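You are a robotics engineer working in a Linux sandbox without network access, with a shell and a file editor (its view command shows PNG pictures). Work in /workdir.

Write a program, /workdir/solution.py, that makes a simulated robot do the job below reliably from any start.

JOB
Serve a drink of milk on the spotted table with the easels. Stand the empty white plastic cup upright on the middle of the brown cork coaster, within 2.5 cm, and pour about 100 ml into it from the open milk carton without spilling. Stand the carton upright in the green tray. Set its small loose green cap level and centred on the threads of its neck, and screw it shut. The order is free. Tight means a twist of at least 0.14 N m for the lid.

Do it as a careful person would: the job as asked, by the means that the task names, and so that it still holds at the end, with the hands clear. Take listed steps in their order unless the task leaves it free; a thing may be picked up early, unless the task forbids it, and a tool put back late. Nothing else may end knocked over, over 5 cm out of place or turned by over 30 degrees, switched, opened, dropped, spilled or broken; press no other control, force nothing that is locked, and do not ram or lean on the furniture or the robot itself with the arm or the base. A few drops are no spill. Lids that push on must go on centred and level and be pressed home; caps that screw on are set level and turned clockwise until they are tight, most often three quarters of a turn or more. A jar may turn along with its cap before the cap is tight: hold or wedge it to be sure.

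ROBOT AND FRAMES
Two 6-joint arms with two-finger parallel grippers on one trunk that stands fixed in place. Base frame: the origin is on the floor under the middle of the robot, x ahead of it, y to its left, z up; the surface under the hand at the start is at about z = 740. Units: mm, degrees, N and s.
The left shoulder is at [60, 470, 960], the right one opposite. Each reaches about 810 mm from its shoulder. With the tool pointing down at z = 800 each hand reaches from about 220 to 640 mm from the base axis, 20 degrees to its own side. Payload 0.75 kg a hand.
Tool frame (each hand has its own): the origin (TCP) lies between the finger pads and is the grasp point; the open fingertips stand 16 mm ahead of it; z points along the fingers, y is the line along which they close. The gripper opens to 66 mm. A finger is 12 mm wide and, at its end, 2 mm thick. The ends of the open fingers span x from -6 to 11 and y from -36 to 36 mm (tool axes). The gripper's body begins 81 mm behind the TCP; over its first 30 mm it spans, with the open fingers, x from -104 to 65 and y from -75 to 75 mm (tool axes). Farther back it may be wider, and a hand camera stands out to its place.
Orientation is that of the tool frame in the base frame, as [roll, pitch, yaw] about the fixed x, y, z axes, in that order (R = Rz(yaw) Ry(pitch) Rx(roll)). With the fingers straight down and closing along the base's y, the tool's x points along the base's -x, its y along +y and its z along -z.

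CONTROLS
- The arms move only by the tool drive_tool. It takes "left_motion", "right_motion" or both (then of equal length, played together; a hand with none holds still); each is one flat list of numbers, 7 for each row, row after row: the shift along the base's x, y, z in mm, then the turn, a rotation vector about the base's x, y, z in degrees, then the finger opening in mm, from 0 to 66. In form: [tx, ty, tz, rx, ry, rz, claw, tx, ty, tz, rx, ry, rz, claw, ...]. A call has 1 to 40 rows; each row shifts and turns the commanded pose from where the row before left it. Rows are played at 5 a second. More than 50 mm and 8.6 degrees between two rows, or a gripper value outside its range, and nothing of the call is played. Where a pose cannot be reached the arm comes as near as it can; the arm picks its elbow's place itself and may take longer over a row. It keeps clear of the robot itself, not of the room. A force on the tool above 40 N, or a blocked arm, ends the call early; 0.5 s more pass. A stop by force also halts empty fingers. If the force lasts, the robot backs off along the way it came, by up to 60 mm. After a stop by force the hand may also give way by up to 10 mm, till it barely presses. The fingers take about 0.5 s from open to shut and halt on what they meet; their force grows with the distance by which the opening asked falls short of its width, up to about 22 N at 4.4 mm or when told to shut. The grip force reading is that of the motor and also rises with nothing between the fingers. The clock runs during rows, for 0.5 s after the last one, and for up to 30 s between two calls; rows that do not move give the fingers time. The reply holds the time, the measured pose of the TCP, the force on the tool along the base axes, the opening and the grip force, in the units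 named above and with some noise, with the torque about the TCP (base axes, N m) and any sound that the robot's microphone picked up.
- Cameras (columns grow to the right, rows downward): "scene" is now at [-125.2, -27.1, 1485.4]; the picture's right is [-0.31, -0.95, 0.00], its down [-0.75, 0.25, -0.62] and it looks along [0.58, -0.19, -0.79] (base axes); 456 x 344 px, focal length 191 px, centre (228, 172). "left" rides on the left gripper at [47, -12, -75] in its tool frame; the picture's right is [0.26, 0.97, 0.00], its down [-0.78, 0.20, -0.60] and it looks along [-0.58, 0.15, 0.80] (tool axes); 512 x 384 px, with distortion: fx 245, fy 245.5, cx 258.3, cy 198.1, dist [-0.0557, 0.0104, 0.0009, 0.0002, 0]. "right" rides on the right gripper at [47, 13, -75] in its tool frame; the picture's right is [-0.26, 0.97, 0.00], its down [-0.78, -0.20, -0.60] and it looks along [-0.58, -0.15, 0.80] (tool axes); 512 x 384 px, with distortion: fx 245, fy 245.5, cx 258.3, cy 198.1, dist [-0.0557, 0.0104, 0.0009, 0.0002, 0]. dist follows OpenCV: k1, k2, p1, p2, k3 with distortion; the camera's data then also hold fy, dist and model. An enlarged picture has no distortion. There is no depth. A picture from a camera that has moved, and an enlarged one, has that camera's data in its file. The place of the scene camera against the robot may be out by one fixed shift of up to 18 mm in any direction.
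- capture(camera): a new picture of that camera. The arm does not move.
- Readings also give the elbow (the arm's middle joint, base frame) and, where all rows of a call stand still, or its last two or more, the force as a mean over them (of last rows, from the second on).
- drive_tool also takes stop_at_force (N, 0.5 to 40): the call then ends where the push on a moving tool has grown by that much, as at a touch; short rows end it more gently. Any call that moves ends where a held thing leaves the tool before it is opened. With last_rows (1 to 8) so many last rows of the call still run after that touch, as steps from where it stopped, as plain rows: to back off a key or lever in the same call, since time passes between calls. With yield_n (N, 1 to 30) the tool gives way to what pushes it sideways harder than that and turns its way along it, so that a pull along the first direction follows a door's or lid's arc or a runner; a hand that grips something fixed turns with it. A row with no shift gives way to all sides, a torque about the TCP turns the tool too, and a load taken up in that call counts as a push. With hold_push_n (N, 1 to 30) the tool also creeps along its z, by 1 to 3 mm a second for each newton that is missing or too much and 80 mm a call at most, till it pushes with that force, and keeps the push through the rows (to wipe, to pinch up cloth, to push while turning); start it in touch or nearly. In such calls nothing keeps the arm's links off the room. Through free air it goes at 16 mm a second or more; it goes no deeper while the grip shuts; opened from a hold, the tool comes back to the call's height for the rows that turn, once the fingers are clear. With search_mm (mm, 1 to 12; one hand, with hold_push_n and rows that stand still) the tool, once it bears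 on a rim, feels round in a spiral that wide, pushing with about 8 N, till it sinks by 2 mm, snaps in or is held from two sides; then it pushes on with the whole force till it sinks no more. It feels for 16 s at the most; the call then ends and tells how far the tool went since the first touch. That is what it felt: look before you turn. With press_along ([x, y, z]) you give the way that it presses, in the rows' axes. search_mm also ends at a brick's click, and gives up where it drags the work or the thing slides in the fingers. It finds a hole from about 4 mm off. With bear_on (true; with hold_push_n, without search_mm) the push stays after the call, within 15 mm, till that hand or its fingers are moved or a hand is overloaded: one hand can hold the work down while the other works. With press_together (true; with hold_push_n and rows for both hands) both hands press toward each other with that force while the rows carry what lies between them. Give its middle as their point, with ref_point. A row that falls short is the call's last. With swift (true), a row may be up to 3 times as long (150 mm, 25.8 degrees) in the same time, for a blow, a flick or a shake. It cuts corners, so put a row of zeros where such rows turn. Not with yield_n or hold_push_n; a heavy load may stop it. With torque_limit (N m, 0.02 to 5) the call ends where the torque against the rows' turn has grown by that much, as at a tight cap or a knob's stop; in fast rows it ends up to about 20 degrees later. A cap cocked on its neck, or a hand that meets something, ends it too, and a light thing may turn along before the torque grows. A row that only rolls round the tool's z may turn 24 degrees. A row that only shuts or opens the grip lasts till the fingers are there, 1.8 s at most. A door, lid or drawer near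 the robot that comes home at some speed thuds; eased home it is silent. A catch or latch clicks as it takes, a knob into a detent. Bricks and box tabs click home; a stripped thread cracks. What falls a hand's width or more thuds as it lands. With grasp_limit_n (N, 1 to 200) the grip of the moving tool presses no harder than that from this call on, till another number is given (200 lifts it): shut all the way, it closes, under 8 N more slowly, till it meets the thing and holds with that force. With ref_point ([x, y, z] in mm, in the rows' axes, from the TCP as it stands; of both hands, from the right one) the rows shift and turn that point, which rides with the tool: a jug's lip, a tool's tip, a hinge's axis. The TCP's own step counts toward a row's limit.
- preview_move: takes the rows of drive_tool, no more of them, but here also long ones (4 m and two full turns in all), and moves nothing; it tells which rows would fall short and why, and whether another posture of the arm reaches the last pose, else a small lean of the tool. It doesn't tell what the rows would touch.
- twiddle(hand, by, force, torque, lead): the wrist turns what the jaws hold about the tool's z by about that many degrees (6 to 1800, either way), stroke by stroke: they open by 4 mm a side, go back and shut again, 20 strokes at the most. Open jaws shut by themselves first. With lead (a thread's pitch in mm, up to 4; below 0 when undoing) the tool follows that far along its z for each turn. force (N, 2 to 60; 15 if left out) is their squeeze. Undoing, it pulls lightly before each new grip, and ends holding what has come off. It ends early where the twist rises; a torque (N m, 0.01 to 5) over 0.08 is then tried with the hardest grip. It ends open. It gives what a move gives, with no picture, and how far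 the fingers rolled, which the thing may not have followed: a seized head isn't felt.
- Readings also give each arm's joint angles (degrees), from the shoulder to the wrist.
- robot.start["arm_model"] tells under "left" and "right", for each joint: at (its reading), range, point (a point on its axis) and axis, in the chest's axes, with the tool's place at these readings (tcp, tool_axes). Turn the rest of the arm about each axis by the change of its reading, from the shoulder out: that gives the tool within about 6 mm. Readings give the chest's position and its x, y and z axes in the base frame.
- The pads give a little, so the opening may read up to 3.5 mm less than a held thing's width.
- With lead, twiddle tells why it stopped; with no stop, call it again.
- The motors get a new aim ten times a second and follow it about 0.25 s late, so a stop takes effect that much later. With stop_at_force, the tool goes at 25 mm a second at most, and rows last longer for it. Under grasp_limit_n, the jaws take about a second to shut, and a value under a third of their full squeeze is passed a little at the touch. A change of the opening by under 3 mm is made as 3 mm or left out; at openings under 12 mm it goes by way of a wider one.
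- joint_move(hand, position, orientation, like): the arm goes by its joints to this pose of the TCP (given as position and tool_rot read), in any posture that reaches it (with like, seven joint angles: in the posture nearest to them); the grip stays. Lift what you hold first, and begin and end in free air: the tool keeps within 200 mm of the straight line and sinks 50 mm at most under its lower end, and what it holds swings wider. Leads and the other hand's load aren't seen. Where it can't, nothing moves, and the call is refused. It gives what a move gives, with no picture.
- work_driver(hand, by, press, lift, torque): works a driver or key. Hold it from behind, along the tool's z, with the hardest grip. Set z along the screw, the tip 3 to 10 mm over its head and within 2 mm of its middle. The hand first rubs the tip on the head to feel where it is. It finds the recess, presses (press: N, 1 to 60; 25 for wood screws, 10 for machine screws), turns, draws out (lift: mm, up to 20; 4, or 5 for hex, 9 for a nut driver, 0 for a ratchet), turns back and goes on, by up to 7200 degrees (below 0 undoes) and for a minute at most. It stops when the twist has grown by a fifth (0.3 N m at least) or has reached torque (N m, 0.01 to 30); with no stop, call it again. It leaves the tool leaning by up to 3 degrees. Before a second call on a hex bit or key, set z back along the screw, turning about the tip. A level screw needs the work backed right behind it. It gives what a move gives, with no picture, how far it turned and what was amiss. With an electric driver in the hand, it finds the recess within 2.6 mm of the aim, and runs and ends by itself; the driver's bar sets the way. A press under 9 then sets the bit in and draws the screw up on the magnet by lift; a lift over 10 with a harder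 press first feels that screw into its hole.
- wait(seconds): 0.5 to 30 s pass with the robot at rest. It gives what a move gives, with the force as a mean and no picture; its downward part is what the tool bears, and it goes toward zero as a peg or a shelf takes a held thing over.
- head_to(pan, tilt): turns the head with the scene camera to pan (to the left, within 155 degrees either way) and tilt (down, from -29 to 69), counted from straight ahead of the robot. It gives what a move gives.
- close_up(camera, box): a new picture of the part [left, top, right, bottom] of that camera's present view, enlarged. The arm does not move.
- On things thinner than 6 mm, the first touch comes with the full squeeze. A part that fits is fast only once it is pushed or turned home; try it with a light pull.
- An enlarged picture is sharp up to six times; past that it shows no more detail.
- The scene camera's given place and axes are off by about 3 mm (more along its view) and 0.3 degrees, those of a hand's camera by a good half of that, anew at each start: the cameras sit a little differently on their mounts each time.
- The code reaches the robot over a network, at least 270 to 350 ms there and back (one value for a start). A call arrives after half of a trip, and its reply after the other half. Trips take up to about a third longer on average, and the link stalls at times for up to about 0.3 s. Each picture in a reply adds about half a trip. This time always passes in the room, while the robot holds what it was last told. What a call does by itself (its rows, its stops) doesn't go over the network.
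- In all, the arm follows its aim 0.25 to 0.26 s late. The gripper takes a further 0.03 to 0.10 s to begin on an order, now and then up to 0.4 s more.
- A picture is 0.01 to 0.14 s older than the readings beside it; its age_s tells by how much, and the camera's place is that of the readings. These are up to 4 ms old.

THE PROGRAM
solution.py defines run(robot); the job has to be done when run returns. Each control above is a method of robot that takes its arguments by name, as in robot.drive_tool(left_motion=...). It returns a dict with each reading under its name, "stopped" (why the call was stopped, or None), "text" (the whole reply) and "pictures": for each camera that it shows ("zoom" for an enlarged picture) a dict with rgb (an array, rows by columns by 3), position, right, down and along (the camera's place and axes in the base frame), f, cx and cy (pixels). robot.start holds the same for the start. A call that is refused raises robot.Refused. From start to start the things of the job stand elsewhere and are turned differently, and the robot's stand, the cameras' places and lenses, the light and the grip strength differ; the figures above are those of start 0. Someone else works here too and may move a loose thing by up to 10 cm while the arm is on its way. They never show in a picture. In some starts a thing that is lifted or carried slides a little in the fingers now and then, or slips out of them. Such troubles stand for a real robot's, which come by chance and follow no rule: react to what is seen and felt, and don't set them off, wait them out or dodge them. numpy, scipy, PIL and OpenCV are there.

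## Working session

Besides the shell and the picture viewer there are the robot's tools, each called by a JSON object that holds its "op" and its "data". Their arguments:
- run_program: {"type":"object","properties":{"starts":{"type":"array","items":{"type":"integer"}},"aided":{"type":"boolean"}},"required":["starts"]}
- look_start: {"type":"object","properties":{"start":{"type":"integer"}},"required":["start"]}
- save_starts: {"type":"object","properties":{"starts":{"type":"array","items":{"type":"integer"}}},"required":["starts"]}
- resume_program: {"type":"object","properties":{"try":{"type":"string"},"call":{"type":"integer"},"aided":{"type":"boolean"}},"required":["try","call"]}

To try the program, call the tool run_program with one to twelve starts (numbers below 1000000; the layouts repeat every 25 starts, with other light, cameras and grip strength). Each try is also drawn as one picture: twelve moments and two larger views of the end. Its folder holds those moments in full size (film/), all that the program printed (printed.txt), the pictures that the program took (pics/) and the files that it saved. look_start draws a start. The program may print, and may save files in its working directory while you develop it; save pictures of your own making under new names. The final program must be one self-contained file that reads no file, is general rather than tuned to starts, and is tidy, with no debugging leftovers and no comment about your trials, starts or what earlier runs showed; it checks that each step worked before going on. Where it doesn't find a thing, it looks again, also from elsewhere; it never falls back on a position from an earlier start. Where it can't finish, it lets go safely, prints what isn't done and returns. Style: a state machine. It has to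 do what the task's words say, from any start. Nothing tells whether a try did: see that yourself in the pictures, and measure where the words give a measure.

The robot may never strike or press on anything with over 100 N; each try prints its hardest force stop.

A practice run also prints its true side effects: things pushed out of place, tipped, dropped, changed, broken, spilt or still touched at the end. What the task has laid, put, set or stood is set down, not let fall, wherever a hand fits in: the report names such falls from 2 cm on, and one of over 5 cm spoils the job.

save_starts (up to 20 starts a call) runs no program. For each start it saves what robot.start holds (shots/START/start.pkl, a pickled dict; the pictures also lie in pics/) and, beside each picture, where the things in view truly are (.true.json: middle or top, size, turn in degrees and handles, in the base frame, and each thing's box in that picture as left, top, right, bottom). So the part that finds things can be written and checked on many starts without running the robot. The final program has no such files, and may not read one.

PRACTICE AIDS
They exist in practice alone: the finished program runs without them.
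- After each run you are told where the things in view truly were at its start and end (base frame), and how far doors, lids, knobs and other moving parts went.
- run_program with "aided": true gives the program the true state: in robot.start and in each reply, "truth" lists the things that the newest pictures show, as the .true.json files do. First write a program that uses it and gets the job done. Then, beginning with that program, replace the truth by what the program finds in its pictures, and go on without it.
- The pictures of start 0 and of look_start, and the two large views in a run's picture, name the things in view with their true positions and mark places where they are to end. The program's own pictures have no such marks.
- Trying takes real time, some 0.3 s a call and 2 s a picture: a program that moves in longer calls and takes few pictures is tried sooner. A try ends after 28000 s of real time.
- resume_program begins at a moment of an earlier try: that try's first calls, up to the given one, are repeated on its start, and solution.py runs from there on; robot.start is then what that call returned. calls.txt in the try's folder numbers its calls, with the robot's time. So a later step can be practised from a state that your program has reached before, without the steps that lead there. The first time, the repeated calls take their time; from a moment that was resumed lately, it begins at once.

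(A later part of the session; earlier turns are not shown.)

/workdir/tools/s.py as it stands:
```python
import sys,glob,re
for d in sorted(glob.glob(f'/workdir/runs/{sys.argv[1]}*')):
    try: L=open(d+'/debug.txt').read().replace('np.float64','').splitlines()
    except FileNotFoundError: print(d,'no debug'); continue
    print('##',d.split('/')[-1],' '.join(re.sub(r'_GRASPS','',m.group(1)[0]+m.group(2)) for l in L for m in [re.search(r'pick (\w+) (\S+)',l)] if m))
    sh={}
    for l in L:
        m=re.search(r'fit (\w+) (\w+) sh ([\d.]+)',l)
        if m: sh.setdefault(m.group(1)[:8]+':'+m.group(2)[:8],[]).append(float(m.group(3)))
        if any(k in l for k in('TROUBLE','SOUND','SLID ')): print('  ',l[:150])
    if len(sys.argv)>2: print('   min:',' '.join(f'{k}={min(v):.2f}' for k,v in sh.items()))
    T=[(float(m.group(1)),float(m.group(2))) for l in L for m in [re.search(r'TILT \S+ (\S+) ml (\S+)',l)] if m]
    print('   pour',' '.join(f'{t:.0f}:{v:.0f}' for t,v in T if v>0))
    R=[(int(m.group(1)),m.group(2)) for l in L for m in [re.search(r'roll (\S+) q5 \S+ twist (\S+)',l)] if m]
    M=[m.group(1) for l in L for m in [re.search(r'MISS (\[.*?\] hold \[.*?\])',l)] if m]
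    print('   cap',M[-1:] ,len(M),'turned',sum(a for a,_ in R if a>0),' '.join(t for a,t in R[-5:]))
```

```bash
cd /workdir; pkill -f tools/pl.py; python tools/s.py 043; grep -n "== stand_carton" runs/043_start24/debug.txt; awk '/== take_cap/{f=1} f' runs/043_start24/debug.txt | cut -c1-220 | head -130
```

```text
## 043_start14 rTOP[1] rRIM[0] rSIDE[1] lCAP[0]
   [93 188]   LOAD carton slide 9.0 SLID tilt 0 [316.   69.1 944.3] ([299.0, 72.0, 946.0], 75.0, 1)
   [223 362]   LOAD carton slide 10.4 SLID tilt 0 [356.4  89.1 949.3] ([336.0, 92.0, 953.0], 45.0, 1)
   pour 98:16 99:23 100:43 100:55 101:69 101:79 102:88 102:94 87:94 88:94
   cap ['[-0.5 -0.2  6. ] hold [ 1.6  0.3 17.8]'] 3 turned 271 -0.06 0.07 0.12 0.26 0.3
## 043_start24 rTOP[5] rRIM[2] rRIM[4] rSIDE[1] rSIDE[1] lCAP[0] rSIDE[1]
   [123 254]   LOAD carton slide 15.4 SLID tilt 5 [296.5  85.5 933.7] ([305.0, 74.0, 940.0], -105.0, 1)
   [129 272] !! TROUBLE the carton did not come up with the hand
   [163 343]   LOAD carton slide 8.6 SLID tilt 3 [304.   86.2 938.8] ([311.0, 84.0, 942.0], -105.0, 1)
   [285 546] !! TROUBLE the carton does not stand as it should
   [324 621] !! TROUBLE cap and neck are not both to be seen
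   [338 636] !! TROUBLE cap and neck are not both to be seen
   [352 651] !! TROUBLE cap and neck are not both to be seen
   [366 666] !! TROUBLE cap and neck are not both to be seen
   [380 681] !! TROUBLE cap and neck are not both to be seen
   [394 696] !! TROUBLE cap and neck are not both to be seen
   [408 711] !! TROUBLE cap and neck are not both to be seen
   [422 726] !! TROUBLE cap and neck are not both to be seen
   [430 731] !! TROUBLE no free way for the cap
   pour 94:18 95:25 98:85 98:94 84:91 83:93
   cap [] 0 turned 0 
467:[271 515] == stand_carton cpu 63
[254 463] == take_cap cpu 49
[255 463]   fit CAP confirm sh 1.00 d [-0.   0.  -0.   0.  -0.   0.3] mid [240.2 226.7 745.5] 1 0 true ([250.0, 220.0, 745.0], 180.0, 0)
[255 463]   pick left CAP_GRASPS[0] yaw -139 merit 10 [ 52.2  21.3 128.9  -0.   29.8 -87.1]
[257 476]   sight left True [ 0.5  0.2 -0.1  0.6  0.  -0.3]
[258 476]   fit CAP confirm sh 1.00 d [ 0.   0.  -0.   0.  -0.  -0.2] mid [240.2 226.7 745.5] 1 0 true ([250.0, 220.0, 745.0], 180.0, 0)
[260 480]   sight left False [ 0.7  0.  -0.5  0.1 -0.2  0. ]
[260 480]   fit CAP aim sh 1.00 d [ 0.1 -0.7 -0.  -0.   0.  -0. ] mid [240.3 226.  745.5] -139 0 true ([250.0, 220.0, 745.0], 180.0, 0)
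[263 488]   go l [240.3 226.  773.5] gap [ 0.6 -0.4  0.3 -0.  -0.1 -0.5] calls 3 open 44.0 F [-4.5  6.1  0. ]
[264 488]   sight left False [ 1.1  0.3 -0.2  0.2 -0.3  0.1]
[264 488]   fit CAP aim sh 1.00 d [-0.1  0.2 -0.  -0.   0.  -0. ] mid [240.2 226.2 745.5] -139 0 true ([250.0, 220.0, 745.0], 180.0, 0)
[265 491]   go l [240.2 226.2 757.5] gap [-0.2 -0.2  0.5 -0.2  0.1 -0.3] calls 1 open 44.0 F [-1.   2.5 -2.8]
[266 493]   grip l (0, 19) 26.4 19.4 moved [-0.4 -0.5  0.2]
[266 493]   carry merit 7  [array([240.1, 225.9, 779.2]), array([264.8, 261.4, 905.7]), array([ 289.6,  296.9, 1032.2])] q [ 52.6  21.5 128.8  -0.3  29.8 -86.1] burden 7.2
[267 502]   go l [240.1 225.9 779.2] gap [-2.1  2.9 -1.8  0.6  0.3  0.4] calls 1 open 26.4 F [ 1.6 -2.7 -3. ]
[268 502]   sight left False [ 0.3 -0.  -0.3  0.1 -0.1 -0.1]
[268 502]   fit CAP g sh 1.00 d [-0.3 -0.6 -0.1  0.   0.  -0. ] mid [242.4 222.6 769. ] -140 1 true ([253.0, 217.0, 769.0], 180.0, 1)
[268 502]   LOAD cap slide -0.3  tilt 1 [242.7 223.2 769.1] ([253.0, 217.0, 769.0], 180.0, 1)
[270 515]   go l [ 289.6  296.9 1032.2] gap [ 0.5  1.  -1.5  0.1  0.1 -0.4] calls 2 open 26.4 F [ 5.1 -2.1  4.4]
[271 515]   sight left True [ 0.8 -0.  -0.3 -0.3 -0.2  0. ]
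[271 515]   fit CAP g sh 1.00 d [ 0.3  0.4  0.2 -0.  -0.   0. ] mid [ 290.   296.  1021.9] 15 0 true ([300.0, 289.0, 1022.0], -28.0, 0)
[271 515]   LOAD cap slide -0.3  tilt 0 [ 289.7  295.6 1021.7] ([300.0, 289.0, 1022.0], -28.0, 0)
[271 515] == stand_carton cpu 63
[272 515]   fit TRAY confirm sh 0.65 d [-0.1  0.  -0.   0.  -0.   0. ] mid [309.3  96.7 752.5] 0 0 true ([290.0, 90.0, 752.0], -90.0, 0)
[272 515]   carry merit 18  [array([ 291.1, -313.3,  929.1]), array([ 373.6, -117.8,  937.8]), array([316.4,  86.6, 946.5])] q [ 73.1   7.3 151.9  93.6 -68.6 -92.8] burden 4.7
[273 521]   go r [ 291.1 -313.3  929.1] gap [ 0.1 -1.1 -1.6 -0.5  0.2  0.5] calls 1 open 60.3 F [-1.4 -0.6 -1.7]
[274 521]   fit CARTON_BODY loadsta sh 0.46 d [-0.6  0.   0.  -0.1  0.1 -0.2] mid [ 305.9 -309.5  929.2] 5 65 true ([314.0, -315.0, 931.0], -175.0, 66)
[275 521]   fit CARTON g sh 0.94 d [ 0.3 -0.6 -0.5 -0.2  0.1 -0.3] mid [ 307.  -310.   928.5] 5 65 true ([314.0, -315.0, 931.0], -175.0, 66)
[275 521]   LOAD carton slide 1.5  tilt 65 [ 306.  -309.5  929.3] ([314.0, -315.0, 931.0], -175.0, 66)
[276 529]   go r [316.4  86.6 946.5] gap [ 0.1  1.6  2.4  0.3  0.2 -0.3] calls 1 open 60.3 F [-0.8 -7.7 -4.6]
[277 529]   fit CARTON_BODY loadsta sh 0.42 d [-2.1 -1.8 -0.  -0.7  0.7 -0. ] mid [327.   93.7 948. ] 45 1 true ([336.0, 91.0, 945.0], -135.0, 1)
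[277 529]   LEARN [-1.   0.2  0.2] [-0. -1.  0.]
[278 529]   fit CARTON g sh 0.89 d [-1.3  3.9 -1.4 -0.1 -0.1  0.1] mid [325.6  97.8 946.6] 45 1 true ([336.0, 91.0, 946.0], -135.0, 1)
[278 529]   ALIGN [-1.2  4.4 -0.1]
[278 529]   LOAD carton slide 1.3  tilt 1 [325.8  98.1 947.9] ([336.0, 91.0, 946.0], -135.0, 1)
[278 529]   in_sight tray 0.69
[279 529]   fit TRAY confirm sh 0.74 d [-0.  -0.2 -0.  -0.  -0.  -0. ] mid [309.3  96.5 752.5] 0 0 true ([290.0, 90.0, 752.0], -90.0, 0)
[280 535]   go r [317.3  87.2 851.3] gap [ 0.4 -2.8 -8.4 -0.3  1.2 -0.2] calls 1 open 60.3 F [-1.3 -2.3 -3.2]
[281 535]    TRUTH MOVED finished work tray [292.0, 91.0, 752.0] -> [304.0, 99.0, 752.0] -88.0 0
[281 538]   go r [316.9  90.  837. ] gap [ -1.6  -3.2 -10.6  -1.5   0.6   0. ] calls 1 open 60.3 F [-4.4 -9.6  8.1]
[282 540]   relax [ 0.3 -0.5 -0.   0.2  0.3 -0.3]
[282 540]   set [4.2 8.8 6. ] ([340.0, 94.0, 849.0], -135.0, 9)
[283 540]   fit CARTON confirm sh 0.37 d [ 1.9 -4.2  0.   0.  -0.  -3.7] mid [333.3 101.3 845.8] 41 0 true ([340.0, 94.0, 849.0], -135.0, 9)
[284 542]   grip r (66,) 66.0 0.0 moved [0.  0.  0.2]
[285 546]   go r [274.8  48.5 860.8] gap [0.9 2.3 2.3 0.2 0.1 0.5] calls 1 open 66.0 F [-0.4 -3.8 -2.5]
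[285 546] !! TROUBLE the carton does not stand as it should
[285 546] == recover cpu 65
[287 548] == survey cpu 65
[290 556]   jump r [ 71.1  29.3 110.4  35.8 -16.9 -17.4] -> [ 68.8  26.3 109.9  33.9   0.3 -16.6]
[291 557]   jump r [ 69.   27.4 110.2  32.3  -0.2 -15. ] -> [ 52.7  18.3 110.3  26.7  16.2 -16.8]
[293 563]   fit CARTON confirm sh 0.58 d [-8.4 -1.9  0.  -0.  -0.  -1.4] mid [323.  103.6 845.8] 43 0 true ([339.0, 100.0, 849.0], -133.0, 6)
[295 563]   search carton (array([324.7, 104.3, 740. ]), np.float64(0.59))
[296 563]   fit CARTON confirm sh 0.62 d [-1.7 -0.7  0.  -0.  -0.  -1.5] mid [322.9 103.6 845.8] 43 0 true ([339.0, 100.0, 849.0], -133.0, 6)
[297 563]   fit CUP confirm sh 0.76 d [-0.6 -0.6  0.  -0.   0.   0.1] mid [ 304.6 -201.8  785.5] -96 0 true ([313.0, -208.0, 786.0], 25.0, 0)
[297 563]   in_sight tray 0.82
[298 563]   fit TRAY confirm sh 0.70 d [-0.8  9.8 -0.   0.  -0.   2.3] mid [308.5 106.3 752.5] 2 0 true ([304.0, 99.0, 752.0], -88.0, 0)
[298 563]   in_sight coaster 0.75
[299 563]   fit COASTER confirm sh 0.98 d [-0.4 -0.3  0.  -0.  -0.   0.1] mid [ 304.5 -197.4  742. ] -1 0 true ([314.0, -204.0, 742.0], 179.0, 0)
[299 563] == take_carton cpu 67
[299 563]   pick right SIDE_GRASPS[1] yaw 43 merit 16 [  73.2   45.3   93.9 -132.4   40.3  149.7]
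[302 586]   sight right False [ 0.2 -0.5 -0.2 -0.1  0.  -0.1]
[303 586]   fit CARTON confirm sh 0.63 d [-0.1 -0.   0.  -0.  -0.  -0.1] mid [322.8 103.5 845.8] 43 0 true ([339.0, 100.0, 849.0], -133.0, 6)
[305 586]   search carton (array([324.7, 104.3, 740. ]), np.float64(0.58))
[306 586]   fit CARTON confirm sh 0.62 d [-1.8 -0.7  0.  -0.  -0.  -1.5] mid [322.9 103.6 845.8] 43 0 true ([339.0, 100.0, 849.0], -133.0, 6)
[308 594]   sight right True [ 3.2  0.5  1.3 -0.4  0.   0.1]
[308 594]   fit CARTON_BODY aim sh 0.82 d [-5.1 -2.2 -5.4 -0.  -0.  -0.3] mid [317.8 101.3 840.4] 43 0 true ([339.0, 100.0, 849.0], -133.0, 6)
[313 604]   go r [267.4  54.3 850.6] gap [-0.1 -1.  -1.2 -0.2 -0.  -0.1] calls 5 open 66.0 F [-2.9 -5.4  1.3]
[314 604]   sight right True [-0.6  0.4  0.9  0.   0.1  0. ]
[314 604]   fit CARTON_BODY aim sh 0.83 d [0.7 1.  1.  0.  0.  0.4] mid [318.5 102.3 841.3] 43 0 true ([339.0, 100.0, 849.0], -133.0, 6)
[315 608]   go r [284.2  69.8 846.3] gap [ 0.1 -2.1 -1.5 -0.1  0.1 -0.2] calls 1 open 66.0 F [ 0.6  5.3 -3. ]
[316 608]   sight right True [-0.4  0.6  0.1 -0.1 -0.  -0. ]
[316 608]   fit CARTON_BODY aim sh 0.51 d [ 4.1  2.   4.8 -0.  -0.   1.3] mid [322.6 104.3 846.1] 45 0 true ([339.0, 100.0, 849.0], -133.0, 6)
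[317 608]    TRUTH MOVED long life milk carton [339.0, 100.0, 849.0] -> [338.0, 111.0, 848.0] -135.0 7
[317 612]   go r [317.6  99.4 841.4] gap [ 2.3 -1.5 -1.2 -0.1  0.  -0.2] calls 1 open 66.0 F [-2.7 -3.8 -0.3]
[318 614]   grip r (0, 200) 61.4 33.3 moved [-0.1 -0.3 -0.7]
[318 614] == seat_cap cpu 77
[318 614]   carry merit 20  [array([ 289.7,  295.8, 1032.9]), array([ 306.3,  200.1, 1009. ]), array([322.9, 104.5, 985. ])] q [ 36.7 -11.3 107.5   0.3  83.3  52.3] burden 5.5
[319 616]   go l [ 289.7  295.8 1032.9] gap [ 0.   0.2 -0.3 -0.   0.1 -0. ] calls 1 open 26.4 F [ 1.5  0.8 -0.6]
[320 616]   sight left True [-0.2  0.  -0.3 -0.   0.   0. ]
[320 616]   fit CAP g sh 0.98 d [ 0.3  0.4  0.3 -0.  -0.   0. ] mid [ 289.6  295.8 1021.6] 15 1 true ([299.0, 289.0, 1021.0], -28.0, 1)
[320 616]   LOAD cap slide -0.3  tilt 1 [ 289.3  295.4 1021.3] ([299.0, 289.0, 1021.0], -28.0, 1)
[321 621]   go l [322.9 104.5 985. ] gap [ 2.   0.2  0.2 -0.3  0.1  0.2] calls 1 open 26.4 F [-8.1 10.5 -5.2]
[322 621]   sight left True [-0.1 -0.4 -0.2 -0.1  0.  -0. ]
[322 621]   fit CAP g sh 0.57 d [ 0.2  0.6  0.4 -0.  -0.  -0. ] mid [320.7 104.4 973.4] 15 0 true ([330.0, 97.0, 973.0], -28.0, 0)
[322 621]   fit CAP g sh 0.58 d [ 1.8  0.7  1.4 -0.   0.   0. ] mid [322.3 104.5 968.4] 15 0 true ([330.0, 97.0, 973.0], -28.0, 0)
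[322 621]   fit CAP g sh 0.56 d [2.5 1.2 6.9 0.  0.  0. ] mid [323.  105.  966.8] 15 0 true ([330.0, 97.0, 973.0], -28.0, 0)
[322 621]   fit CAP g sh 0.44 d [ 5.   4.8  5.7 -0.   0.   0. ] mid [325.5 108.7 958.7] 15 0 true ([330.0, 97.0, 973.0], -28.0, 0)
[322 621]   fit CAP g sh 0.17 d [-1.8 -3.4 -1.9  0.  -0.   0. ] mid [318.7 100.5 942.1] 15 0 true ([330.0, 97.0, 973.0], -28.0, 0)
[322 621]   LOAD cap slide -0.3  tilt 0 [320.5 103.8 973. ] ([330.0, 97.0, 973.0], -28.0, 0)
[323 621]   sight left True [-0.  -0.1  0.2 -0.  -0.  -0. ]
[324 621]   fit CAP measure_cap sh 0.67 d [ 0.2  0.5  0.3  0.  -0.  -0. ] mid [320.7 104.2 973.5] 15 0 true ([330.0, 97.0, 973.0], -28.0, 0)
[324 621]   fit CARTON measure_cap sh 0.14 d [-2.6 -0.   5.6  0.1 -0.6  3.3] mid [319.  104.  851.7] 48 1 true ([340.0, 109.0, 847.0], -134.0, 5)
[324 621] !! TROUBLE cap and neck are not both to be seen
[324 621] == recover cpu 78
[326 626] == survey cpu 78
[326 626]   in_sight cup 0.28
[328 626]   search cup (array([ 395.5, -179.5,  740. ]), np.float64(0.17))
[329 626]   fit CUP confirm sh 0.14 d [-2.4 -2.  -0.   0.  -0.  -0.3] mid [ 393.1 -181.5  781.5] 1 0 true ([313.0, -208.0, 786.0], 25.0, 0)
[329 626]   in_sight tray 0.59
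[330 626]   fit TRAY confirm sh 0.43 d [ 0.9 -2.   0.   0.  -0.  -2.3] mid [309.3 104.3 752.5] 0 0 true ([304.0, 99.0, 752.0], -88.0, 0)
[330 626]   in_sight coaster 0.01
[332 626]   search coaster None
[332 626] == seat_cap cpu 80
[332 626]   carry merit 20  [array([321.1, 103.5, 985.6]), array([322. , 104. , 985.3]), array([322.9, 104.5, 985. ])] q [53.9 20.8 75.5  0.1 83.6 68.9] burden 9.9
[333 633]   go l [321.1 103.5 985.6] gap [-0.3  0.4 -0.3  0.   0.  -0. ] calls 1 open 26.4 F [-0.9  0.7 -0.2]
[334 633]   sight left True [-0.2  0.2 -0.2 -0.   0.  -0. ]
[334 633]   fit CAP g sh 0.52 d [ 0.2  0.7  0.4 -0.  -0.  -0. ] mid [321.  103.7 974.4] 15 0 true ([331.0, 97.0, 974.0], -28.0, 0)
[334 633]   fit CAP g sh 0.57 d [ 1.7  0.5  1.7 -0.   0.  -0. ] mid [322.5 103.6 969.7] 15 0 true ([331.0, 97.0, 974.0], -28.0, 0)
[334 633]   fit CAP g sh 0.56 d [ 2.9  1.3  6.5  0.  -0.   0. ] mid [323.8 104.3 967.5] 15 0 true ([331.0, 97.0, 974.0], -28.0, 0)
[334 633]   fit CAP g sh 0.47 d [ 5.1  4.7  5.7 -0.   0.  -0. ] mid [325.9 107.8 959.6] 15 0 true ([331.0, 97.0, 974.0], -28.0, 0)
[334 633]   fit CAP g sh 0.15 d [-3.2 -0.7 -1.4 -0.  -0.  -0. ] mid [317.7 102.4 943.6] 15 0 true ([331.0, 97.0, 974.0], -28.0, 0)
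[334 633]   LOAD cap slide -0.3  tilt 0 [320.8 103.  974. ] ([331.0, 97.0, 974.0], -28.0, 0)
[335 636]   go l [322.9 104.5 985. ] gap [-0.4 -0.5 -0.4 -0.1  0.1  0.2] calls 1 open 26.4 F [-5.2  6.1 -3.7]
[336 636]   sight left True [-0.2  0.4 -0.1  0.1  0.1  0. ]
[336 636]   fit CAP g sh 0.54 d [ 0.2  0.6  0.4 -0.  -0.  -0. ] mid [323.  105.9 974.1] 15 0 true ([333.0, 99.0, 974.0], -28.0, 0)
[336 636]   fit CAP g sh 0.57 d [ 1.9  0.7  1.3 -0.   0.   0. ] mid [324.7 106.  969. ] 15 0 true ([333.0, 99.0, 974.0], -28.0, 0)
[336 636]   fit CAP g sh 0.60 d [ 2.6  1.3  6.7  0.  -0.  -0. ] mid [325.4 106.6 967.3] 15 0 true ([333.0, 99.0, 974.0], -28.0, 0)
[336 636]   fit CAP g sh 0.51 d [ 4.8  4.9  5.8 -0.   0.   0. ] mid [327.6 110.2 959.4] 15 0 true ([333.0, 99.0, 974.0], -28.0, 0)
[336 636]   fit CAP g sh 0.17 d [-0.2 -4.6 -1.1  0.   0.   0. ] mid [322.6 100.8 943.5] 15 0 true ([333.0, 99.0, 974.0], -28.0, 0)
[336 636]   LOAD cap slide -0.3  tilt 0 [322.8 105.2 973.6] ([333.0, 99.0, 974.0], -28.0, 0)
[337 636]   sight left True [ 0.2 -0.1  0.1 -0.  -0.   0. ]
[338 636]   fit CAP measure_cap sh 0.69 d [ 0.2  0.5  0.5  0.  -0.  -0. ] mid [323.1 105.6 974.2] 15 0 true ([333.0, 99.0, 974.0], -28.0, 0)
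[338 636]   fit CARTON measure_cap sh 0.14 d [-2.6 -0.5  5.5  0.2 -0.5  3.5] mid [319.1 103.5 851.6] 48 1 true ([340.0, 109.0, 847.0], -134.0, 5)
[338 636] !! TROUBLE cap and neck are not both to be seen
[338 636] == recover cpu 82
[340 641] == survey cpu 82
[340 641]   in_sight cup 0.27
[342 641]   search cup (array([ 395.2, -178.1,  740. ]), np.float64(0.2))
[343 641]   fit CUP confirm sh 0.13 d [ 0.7  0.3 -0.   0.  -0.   0.7] mid [ 395.9 -177.8  781.5] 1 0 true ([313.0, -208.0, 786.0], 25.0, 0)
[343 641]   in_sight tray 0.59
[344 641]   fit TRAY confirm sh 0.47 d [ 0.  -0.6  0.   0.  -0.   0. ] mid [309.3 103.7 752.5] 0 0 true ([304.0, 99.0, 752.0], -88.0, 0)
```

View /workdir/runs/043_start24/film.png

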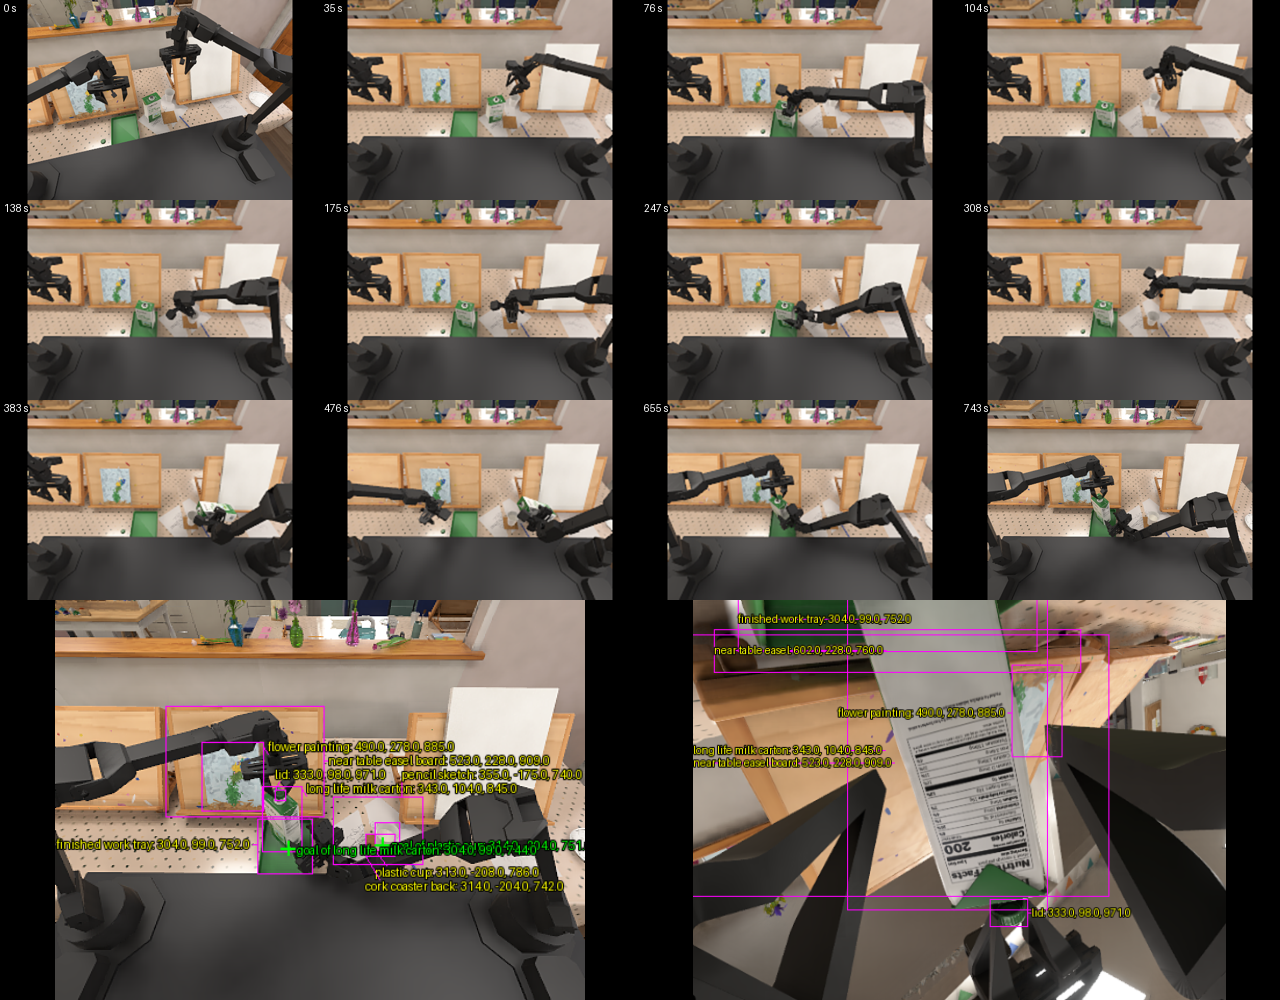

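```bash
cd /workdir; grep -h -E "TRAY|search tray|in_sight tray" runs/043_start24/debug.txt | head -12; echo; grep -h -E "TRAY|search tray" runs/043_start14/debug.txt | head -8; echo; grep -h -E "TRAY|search tray" runs/041_start24/debug.txt runs/041_start14/debug.txt| head -8; cat src/25_things.py; cat tools/lib.py
```

```text
[8 8]   search tray (array([309.2,  96.6, 740. ]), np.float64(0.65))
[9 8]   fit TRAY confirm sh 0.66 d [ 0.1 -0.1 -0.  -0.  -0.  -0.1] mid [309.3  96.5 752.5] 0 0 true ([290.0, 90.0, 752.0], -90.0, 0)
[31 69]   in_sight tray 0.75
[32 69]   fit TRAY confirm sh 0.84 d [ 0.  -0.  -0.   0.  -0.   0.1] mid [309.3  96.5 752.5] 0 0 true ([290.0, 90.0, 752.0], -90.0, 0)
[42 95]   in_sight tray 0.82
[43 95]   fit TRAY confirm sh 0.81 d [-0.   0.1 -0.   0.  -0.  -0. ] mid [309.3  96.6 752.5] 0 0 true ([290.0, 90.0, 752.0], -90.0, 0)
[73 155]   in_sight tray 0.82
[74 155]   fit TRAY confirm sh 0.81 d [-0.  0. -0.  0. -0. -0.] mid [309.3  96.7 752.5] 0 0 true ([290.0, 90.0, 752.0], -90.0, 0)
[101 209]   in_sight tray 0.82
[102 209]   fit TRAY confirm sh 0.81 d [-0. -0. -0.  0. -0.  0.] mid [309.3  96.7 752.5] 0 0 true ([290.0, 90.0, 752.0], -90.0, 0)
[138 292]   in_sight tray 0.79
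[139 292]   fit TRAY confirm sh 0.85 d [ 0.  0. -0.  0. -0.  0.] mid [309.3  96.7 752.5] 0 0 true ([290.0, 90.0, 752.0], -90.0, 0)

[8 7]   search tray (array([338.5,  87.2, 740. ]), np.float64(0.66))
[9 7]   fit TRAY confirm sh 0.63 d [ 0.2 -0.2 -0.   0.   0.   0.1] mid [338.7  87.1 752.5] 0 0 true ([290.0, 90.0, 752.0], -90.0, 0)
[33 70]   fit TRAY confirm sh 0.80 d [ 0. -0. -0.  0. -0. -0.] mid [338.7  87.1 752.5] 0 0 true ([290.0, 90.0, 752.0], -90.0, 0)
[44 95]   fit TRAY confirm sh 0.79 d [-0.   0.1 -0.   0.  -0.  -0. ] mid [338.7  87.2 752.5] 0 0 true ([290.0, 90.0, 752.0], -90.0, 0)
[71 143]   fit TRAY confirm sh 0.78 d [ 0. -0. -0.  0. -0. -0.] mid [338.7  87.2 752.5] 0 0 true ([290.0, 90.0, 752.0], -90.0, 0)
[217 348]   fit TRAY confirm sh 0.66 d [-0.  0. -0.  0. -0.  0.] mid [338.7  87.2 752.5] 0 0 true ([290.0, 90.0, 752.0], -90.0, 0)
[224 362]   fit TRAY confirm sh 0.89 d [ 0.  -0.1 -0.   0.  -0.  -0. ] mid [338.7  87.1 752.5] 0 0 true ([290.0, 90.0, 752.0], -90.0, 0)
[280 472]   fit TRAY confirm sh 0.80 d [ 0.   2.8 -0.   0.  -0.   0.3] mid [338.7  89.9 752.5] 0 0 true ([297.0, 93.0, 752.0], -90.0, 0)

[8 8]   search tray (array([305.3,  96.8, 740. ]), np.float64(0.46))
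[9 8]   fit TRAY confirm sh 0.62 d [-2.5 -0.4 -0.   0.  -0.  -0.5] mid [302.9  96.5 752.5] 0 0 true ([290.0, 90.0, 752.0], -90.0, 0)
[32 87]   fit TRAY confirm sh 0.61 d [-2.7  0.1 -0.   0.   0.   0.3] mid [300.2  96.5 752.5] 0 0 true ([290.0, 90.0, 752.0], -90.0, 0)
[42 110]   fit TRAY confirm sh 0.66 d [-0.4 -0.5 -0.   0.  -0.  -0.2] mid [299.8  96.  752.5] 0 0 true ([290.0, 89.0, 752.0], -90.0, 0)
[79 196]   fit TRAY confirm sh 0.66 d [-0.2 -0.  -0.   0.  -0.  -0. ] mid [299.7  96.  752.5] 0 0 true ([290.0, 89.0, 752.0], -90.0, 0)
[108 247]   fit TRAY confirm sh 0.67 d [ 0.4 -0.  -0.   0.  -0.  -0. ] mid [300.   96.  752.5] 0 0 true ([290.0, 89.0, 752.0], -90.0, 0)
[138 307]   fit TRAY confirm sh 0.68 d [ 0.  0. -0.  0. -0.  0.] mid [300.   96.  752.5] 0 0 true ([290.0, 89.0, 752.0], -90.0, 0)
[167 364]   fit TRAY confirm sh 0.67 d [ 0. -0. -0.  0. -0. -0.] mid [300.1  96.  752.5] 0 0 true ([290.0, 89.0, 752.0], -90.0, 0)


# ---------------------------------------------------------------- finding things

def logs(rgb):
    return np.log(rgb + 8.0)


def green(rgb):
    light = logs(rgb)
    return np.clip((light[..., 1] - np.maximum(light[..., 0], light[..., 2])) / 0.3, 0, 1)


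def pale(rgb):
    return 1 - green(rgb)


def brown(rgb):
    light = logs(rgb)
    return np.clip((light[..., 0] - light[..., 2] - 0.38) / 0.3, 0, 1) * (rgb[..., 0] > rgb[..., 1])


def black(rgb):
    return -rgb.max(-1) / 150


def silhouette(corners, view, pose):
    """Points along the outline of a convex body, in its own frame, and the outward normals across the sight lines."""
    hull = cv2.convexHull(view.project(pose.apply(corners)).astype(np.float32), returnPoints=False)[:, 0]
    points, tangents = [], []
    for start, end in zip(corners[hull], corners[np.roll(hull, -1)]):
        count = int(length(end - start) / 2.5) + 1
        points.append(start + (np.arange(count) + 0.5)[:, None] / count * (end - start))
        tangents.append(np.tile(end - start, (count, 1)))
    points = np.concatenate(points)
    return points, unit(np.cross(np.concatenate(tangents) @ pose.R.T, pose.apply(points) - view.pose.p))


def trace(view, points, normals, shade, reach):
    """How far out the edge lies across each outline point, how strong it is, and whether that place is in view.

    The edge is the steepest change of colour near to where `shade` falls; with no shade, anywhere.
    """
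    pixel = np.mean(length(points - view.pose.p)) / view.focal[0]
    reach = max(reach, 1.5 * pixel)
    step = max(pixel / 2, reach / 20)
    offsets = step * np.arange(-int(reach / step) - 4, int(reach / step) + 5)
    pixels = view.project(points[:, None] + offsets[:, None] * normals[:, None])
    colour = cv2.GaussianBlur(view.sample(pixels), (5, 3), 1.0, sigmaY=0.7)
    steep = strength = length(colour[:, :-4] - colour[:, 4:]) / 45
    if shade is not None:
        strength = ndimage.maximum_filter1d(shade(colour[:, :-4]) - shade(colour[:, 4:]), 7, axis=1)
        steep = steep * np.maximum(strength, 0)
    offsets, rows = offsets[2:-2], np.arange(len(points))
    peak = 1 + np.argmax((steep * np.exp(-0.5 * (offsets / reach) ** 2))[:, 1:-1], 1)
    before, at, after = (steep[rows, peak + i] for i in (-1, 0, 1))
    finer = np.clip(0.5 * (after - before) / np.maximum(2 * at - before - after, 1e-6), -1, 1)
    return offsets[peak] + step * finer, strength[rows, peak], view.shows(pixels).all(1) & ((colour.max(2).min(1) > 38) | (shade is black))


def hidden(view, points, hiders):
    """Which points lie behind any of the convex bodies that are given by their corners."""
    pixels = view.project(points)
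    behind = np.zeros(pixels.shape[:-1], bool)
    for corners in hiders:
        hull = cv2.convexHull(view.project(corners).astype(np.float32))[:, 0]
        edges = np.roll(hull, -1, 0) - hull
        inward = np.c_[-edges[:, 1], edges[:, 0]]
        behind |= np.all(pixels @ inward.T > np.sum(hull * inward, 1), -1)
    return behind


def plan_view(views, z, hiders=(), step=2.0):
    """The work area at one level, seen from above: colours, their points, and where anything is known."""
    maps = [view.from_above((160, -520), (760, 520), z, step) for view in views]
    colour, points, known = np.zeros_like(maps[0][0]), maps[0][1], np.zeros_like(maps[0][2])
    for view, (part, _, covered) in zip(views, maps):
        covered = covered & ~hidden(view, points, hiders) & ((part.max(-1) > 75) | (green(part) > 0.5) | ~known)
        colour[covered] = part[covered]
        known |= covered
    return colour, points, known & ((colour.max(-1) > 75) | (green(colour) > 0.5))


class Shape:
    """A thing's convex parts, each with the shade that tells it from what lies round it."""

    def __init__(self, *parts):
        self.parts = parts

    def fit(self, pose, views, doubt=(5, 5, 0, 0, 0, 5), reaches=(6, 4, 2.5, 1.5, 1.5), hiders=()):
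        """The pose at which the outlines lie on the pictures' edges, and the share of them that does.

        `doubt` tells how far the given pose may be out, along and about its own axes.
        """
        start, share = pose, 0.0
        axes = np.kron(np.eye(2), pose.R)
        stiffness = axes @ np.diag(1 / np.maximum(np.array(doubt, float), 1e-3) ** 2) @ axes.T
        for reach in reaches:
            rows, misses, grains, total, visible = [], [], [], 0, 0
            for view in views:
                for corners, shade in self.parts:
                    points, normals = silhouette(corners, view, pose)
                    points = pose.apply(points)
                    miss, strength, shown = trace(view, points, normals, shade, reach)
                    shown &= ~hidden(view, points, hiders)
                    good = shown & (strength > 0.15)
                    rows.append(np.c_[normals, np.radians(np.cross(points - pose.p, normals))][good])
                    misses.append(miss[good])
                    grains.append(np.maximum(length(points[good] - view.pose.p) / view.focal[0], 1.0))
                    total, visible = total + len(points), visible + shown.sum()
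            rows, misses, grains = map(np.concatenate, (rows, misses, grains))
            change = np.zeros(6)
            for _ in range(6):
                weights = 1 / (1 + ((misses - rows @ change) / (0.35 * reach * grains)) ** 2) ** 2
                change = np.linalg.solve(rows.T * weights @ rows + stiffness,
                                         rows.T * weights @ misses + stiffness @ pose.gap(start))
            pose = pose.shifted(change[:3]).turned(change[3:])
            share = np.sum(np.abs(misses - rows @ change) < 0.8 * grains) / max(visible, 0.7 * total)
        return pose, share

    def refit(self, pose, view, doubt, hiders=()):
        """Fits a held thing, which may have slid in the fingers: downward or, if it is tipped over, either way."""
        fits = []
        for slide in (0, 6, 13, 20, 29) if pose.tilt < 85 else (0, 6, -7, 13, -14, 20):
            fitted, share = self.fit(pose @ Pose(-slide * UP), [view], doubt, hiders=hiders)
            fits.append((share - 0.1 * (slide != 0), fitted, share))
            if share > 0.6:
                break
        return max(fits, key=lambda fit: fit[0])[1:]


class Kind(Shape):
    """A thing that stands on the table: its outlines, its box, and its look from above at one level."""

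    def __init__(self, name, parts, size, level, round_=False, hole=0.0):
        super().__init__(*parts)
        self.name, self.level, self.round, self.hole = name, level, round_, hole
        self.half = np.array(size, float) / 2

    def corners(self, pose, margin=0.0):
        half_x, half_y, half_z = self.half + margin
        if self.round:
            return pose.apply(np.r_[circle(half_x, 2 * half_z - margin, 16), circle(0.7 * half_x, 0, 16)])
        return pose.apply(np.r_[rectangle(half_x, half_y), rectangle(half_x, half_y, 2 * half_z - margin)])

    def scores(self, colour, known, yaw):
        """How well the plan view, at each place, has the thing's colour inside its outline and not outside."""
        reach = int(length(self.half[:2]) / 2) + 8
        x, y = np.moveaxis(2.0 * np.moveaxis(np.mgrid[-reach:reach + 1, -reach:reach + 1], 0, -1) @ about_z(yaw)[:2, :2], -1, 0)
        radius = np.hypot(x, y)
        out = radius - self.half[0] if self.round else np.maximum(abs(x) - self.half[0], abs(y) - self.half[1])
        shade = self.parts[0][1]
        if shade is None:
            return rim_scores(colour, known, abs(out) < 1.5, np.arctan2(y, x))
        zones = [((out < -1) & (radius >= 1.4 * self.hole), 1.0), ((out > 3) & (out < 13), -1.0), (radius < self.hole, -0.6)]
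        zones = [(zone, weight) for zone, weight in zones if zone.any()]
        kernel = sum(weight * zone / zone.sum() for zone, weight in zones) / sum(abs(weight) for _, weight in zones)
        return cv2.filter2D((2 * shade(colour) - 1) * known, -1, kernel, borderType=cv2.BORDER_CONSTANT)

    def search(self, views, hiders, possible):
        """The best fitting pose at the `possible` places in the views and the share of its outline that is seen, or None."""
        colour, points, known = plan_view(views, TABLE + self.level, hiders)
        yaws = [0] if self.round else np.arange(0, 180, 7.5)
        scores = np.array([self.scores(colour, known, yaw) for yaw in yaws])
        best, found = scores.max(0) * possible(points), []
        for _ in range(3):
            row, col = np.unravel_index(np.argmax(best), best.shape)
            if best[row, col] < 0.3:
                break
            guess = standing(*points[row, col, :2], TABLE, yaws[np.argmax(scores[:, row, col])])
            showing = [view for view in views if view.shows(view.project(points[row, col]), -30)]
            pose, share = self.fit(guess, showing, hiders=hiders)
            found.append((best[row, col] + share, pose, share))
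            best[max(row - 15, 0):row + 16, max(col - 15, 0):col + 16] = 0
        return max(found, key=lambda option: option[0])[1:] if found else None


def rim_scores(colour, known, ring, angles):
    """How well the plan view's edges, at each place, run along a ring."""
    light = cv2.GaussianBlur(logs(colour), (0, 0), 0.7)
    slope = cv2.Sobel(light, -1, 0, 1) + 1j * cv2.Sobel(light, -1, 1, 0)
    edge = (slope ** 2).sum(-1) / ((abs(slope) ** 2).sum(-1) + 0.02) * cv2.erode(known.astype(np.uint8), disc(2))
    return sum(cv2.filter2D(part, -1, ring * wave(2 * angles) / ring.sum(), borderType=cv2.BORDER_CONSTANT)
               for part, wave in ((edge.real.astype(np.float32), np.cos), (edge.imag.astype(np.float32), np.sin)))


FLAP_TIP, CARTON_TOP, NECK_TOP, NECK_RADIUS, LIP_RADIUS = 163.5, 192.0, 203.5, 10.7, 9.25
CUP_HEIGHT, CUP_RADIUS, CUP_FOOT = 83.0, 35.0, 22.8
CAP_HEIGHT, TRAY_FLOOR, COASTER_HEIGHT = 11.0, 4.0, 4.0

NECK = np.r_[circle(16.2, CARTON_TOP + 0.8), circle(NECK_RADIUS, NECK_TOP)]
CARTON = Kind("carton", [(rectangle(44.7, 29.2, CARTON_TOP), green), (NECK, pale)], (90, 61, CARTON_TOP), CARTON_TOP, hole=13.0)
CUP = Kind("cup", [(circle(CUP_RADIUS, CUP_HEIGHT), None), (np.r_[circle(CUP_RADIUS, CUP_HEIGHT), circle(CUP_FOOT)], None)],
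           (70, 70, CUP_HEIGHT), CUP_HEIGHT, round_=True)
COASTER = Kind("coaster", [(np.r_[rectangle(44.7, 44.7), rectangle(44.7, 44.7, COASTER_HEIGHT)], brown)], (90, 90, 4), 3.0)
TRAY = Kind("tray", [(np.r_[rectangle(100, 80), rectangle(100, 80, 25)], green)], (204, 160, 25), 13.0)
CAP = Kind("cap", [(np.r_[circle(13.7, 0.7), circle(13.4, 8.5), circle(12.3, CAP_HEIGHT - 0.5)], green)], (28, 28, CAP_HEIGHT), 6.0, round_=True)
KINDS = CARTON, CUP, TRAY, COASTER, CAP
CARTON_BODY = Shape((np.r_[rectangle(44.7, 29.5, 5), rectangle(44.7, 29.5, CARTON_TOP)], None))
FINGERS = Shape(*[(np.array([[-1.7, 33.1, 16], [8.7, 33.1, 16], [11.5, 46.5, -4], [-8.5, 34.9, -4]]) * (1, side, 1), black)
                  for side in (1, -1)])


def flap_shift(view, carton):
    """How far below its place the tip of the green flap shows on the carton's near, narrow face, if that is plain."""
    heights = np.arange(65.0, CARTON_TOP)
    pixels = view.project(carton.apply([[(-45.5, y, z) for y in range(-5, 6)] for z in heights]))
    flap = ndimage.binary_opening(((green(view.sample(pixels)) > 0.5) & view.shows(pixels)).any(1), np.ones(4))
    shift = FLAP_TIP - heights[np.argmax(flap)]
    return shift if flap.any() and shift > 6 else 0.0


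def shows_cap(view, carton):
    """Whether the green cap, not the white neck, tops the carton."""
    return green(view.sample(view.project(carton.apply([circle(radius, NECK_TOP + 1) for radius in (4, 8)])))).mean() > 0.35


def find_easels(views, hiders=()):
    """The front and the two ends of each easel's ledge, as (x, least y, most y)."""
    colour, points, known = plan_view(views, TABLE + 35, hiders)
    wood = ((brown(colour) > 0.4) & known).astype(np.uint8)
    wood = cv2.morphologyEx(wood, cv2.MORPH_CLOSE, np.ones((1, 5), np.uint8))
    bars = cv2.morphologyEx(wood, cv2.MORPH_OPEN, np.ones((3, 70), np.uint8))
    count, labels = cv2.connectedComponents(bars)
    ledges = []
    for label in range(1, count):
        front = np.argmax((labels == label).any(1))
        band = (labels[front:front + 12] == label).any(0)
        runs, _ = ndimage.label(band | ~known[front:front + 12].any(0))
        ends = points[front, np.isin(runs, runs[band]), 1][[0, -1]]
        ledges.append((points[front, 0, 0], *ends))
    return [(x, low, high) for x, low, high in ledges
            if not any(other[0] < x and other[1] < (low + high) / 2 < other[2] for other in ledges)]
import glob,pickle,sys,time,json
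for _f in sorted(glob.glob('/workdir/src/[0-8]*.py')): exec(compile(open(_f).read(),_f,'exec'))
np.set_printoptions(precision=2,suppress=True,linewidth=200)
def rundir(run): return sorted(glob.glob(f"/workdir/runs/{run}*"))[0]
def load(run): return pickle.load(open(rundir(run)+'/log.pkl','rb'))
def pics(L):
    out=[]
    for i,e in enumerate(L):
        if e[0]=='start':
            for c,p in e[1]['pictures'].items(): out.append((i,'start',c,p,e[1]))
        elif e[0]!='cmd':
            for c,p in e[3].get('pictures',{}).items(): out.append((i,e[1],c if c!='zoom' else 'zoom_'+e[2]['camera'],p,e[4] or e[3]))
    return out
def mont(ims,cols,name='a',sc=1.0,labels=None):
    ims=[cv2.resize(np.clip(i,0,255).astype('u1')[...,::-1] if i.ndim==3 else cv2.cvtColor(np.clip(i,0,255).astype('u1'),cv2.COLOR_GRAY2BGR),None,fx=sc,fy=sc,interpolation=cv2.INTER_AREA if sc<1 else cv2.INTER_CUBIC) for i in ims]
    h=max(i.shape[0] for i in ims);w=max(i.shape[1] for i in ims); rows=(len(ims)+cols-1)//cols
    M=np.zeros((rows*h,cols*w,3),np.uint8)
    for k,i in enumerate(ims):
        i=i.copy()
        if labels: cv2.putText(i,str(labels[k]),(3,14),0,0.5,(0,0,255),1)
        M[k//cols*h:k//cols*h+i.shape[0],k%cols*w:k%cols*w+i.shape[1]]=i
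    cv2.imwrite(f'/workdir/view/{name}.png',M)
```

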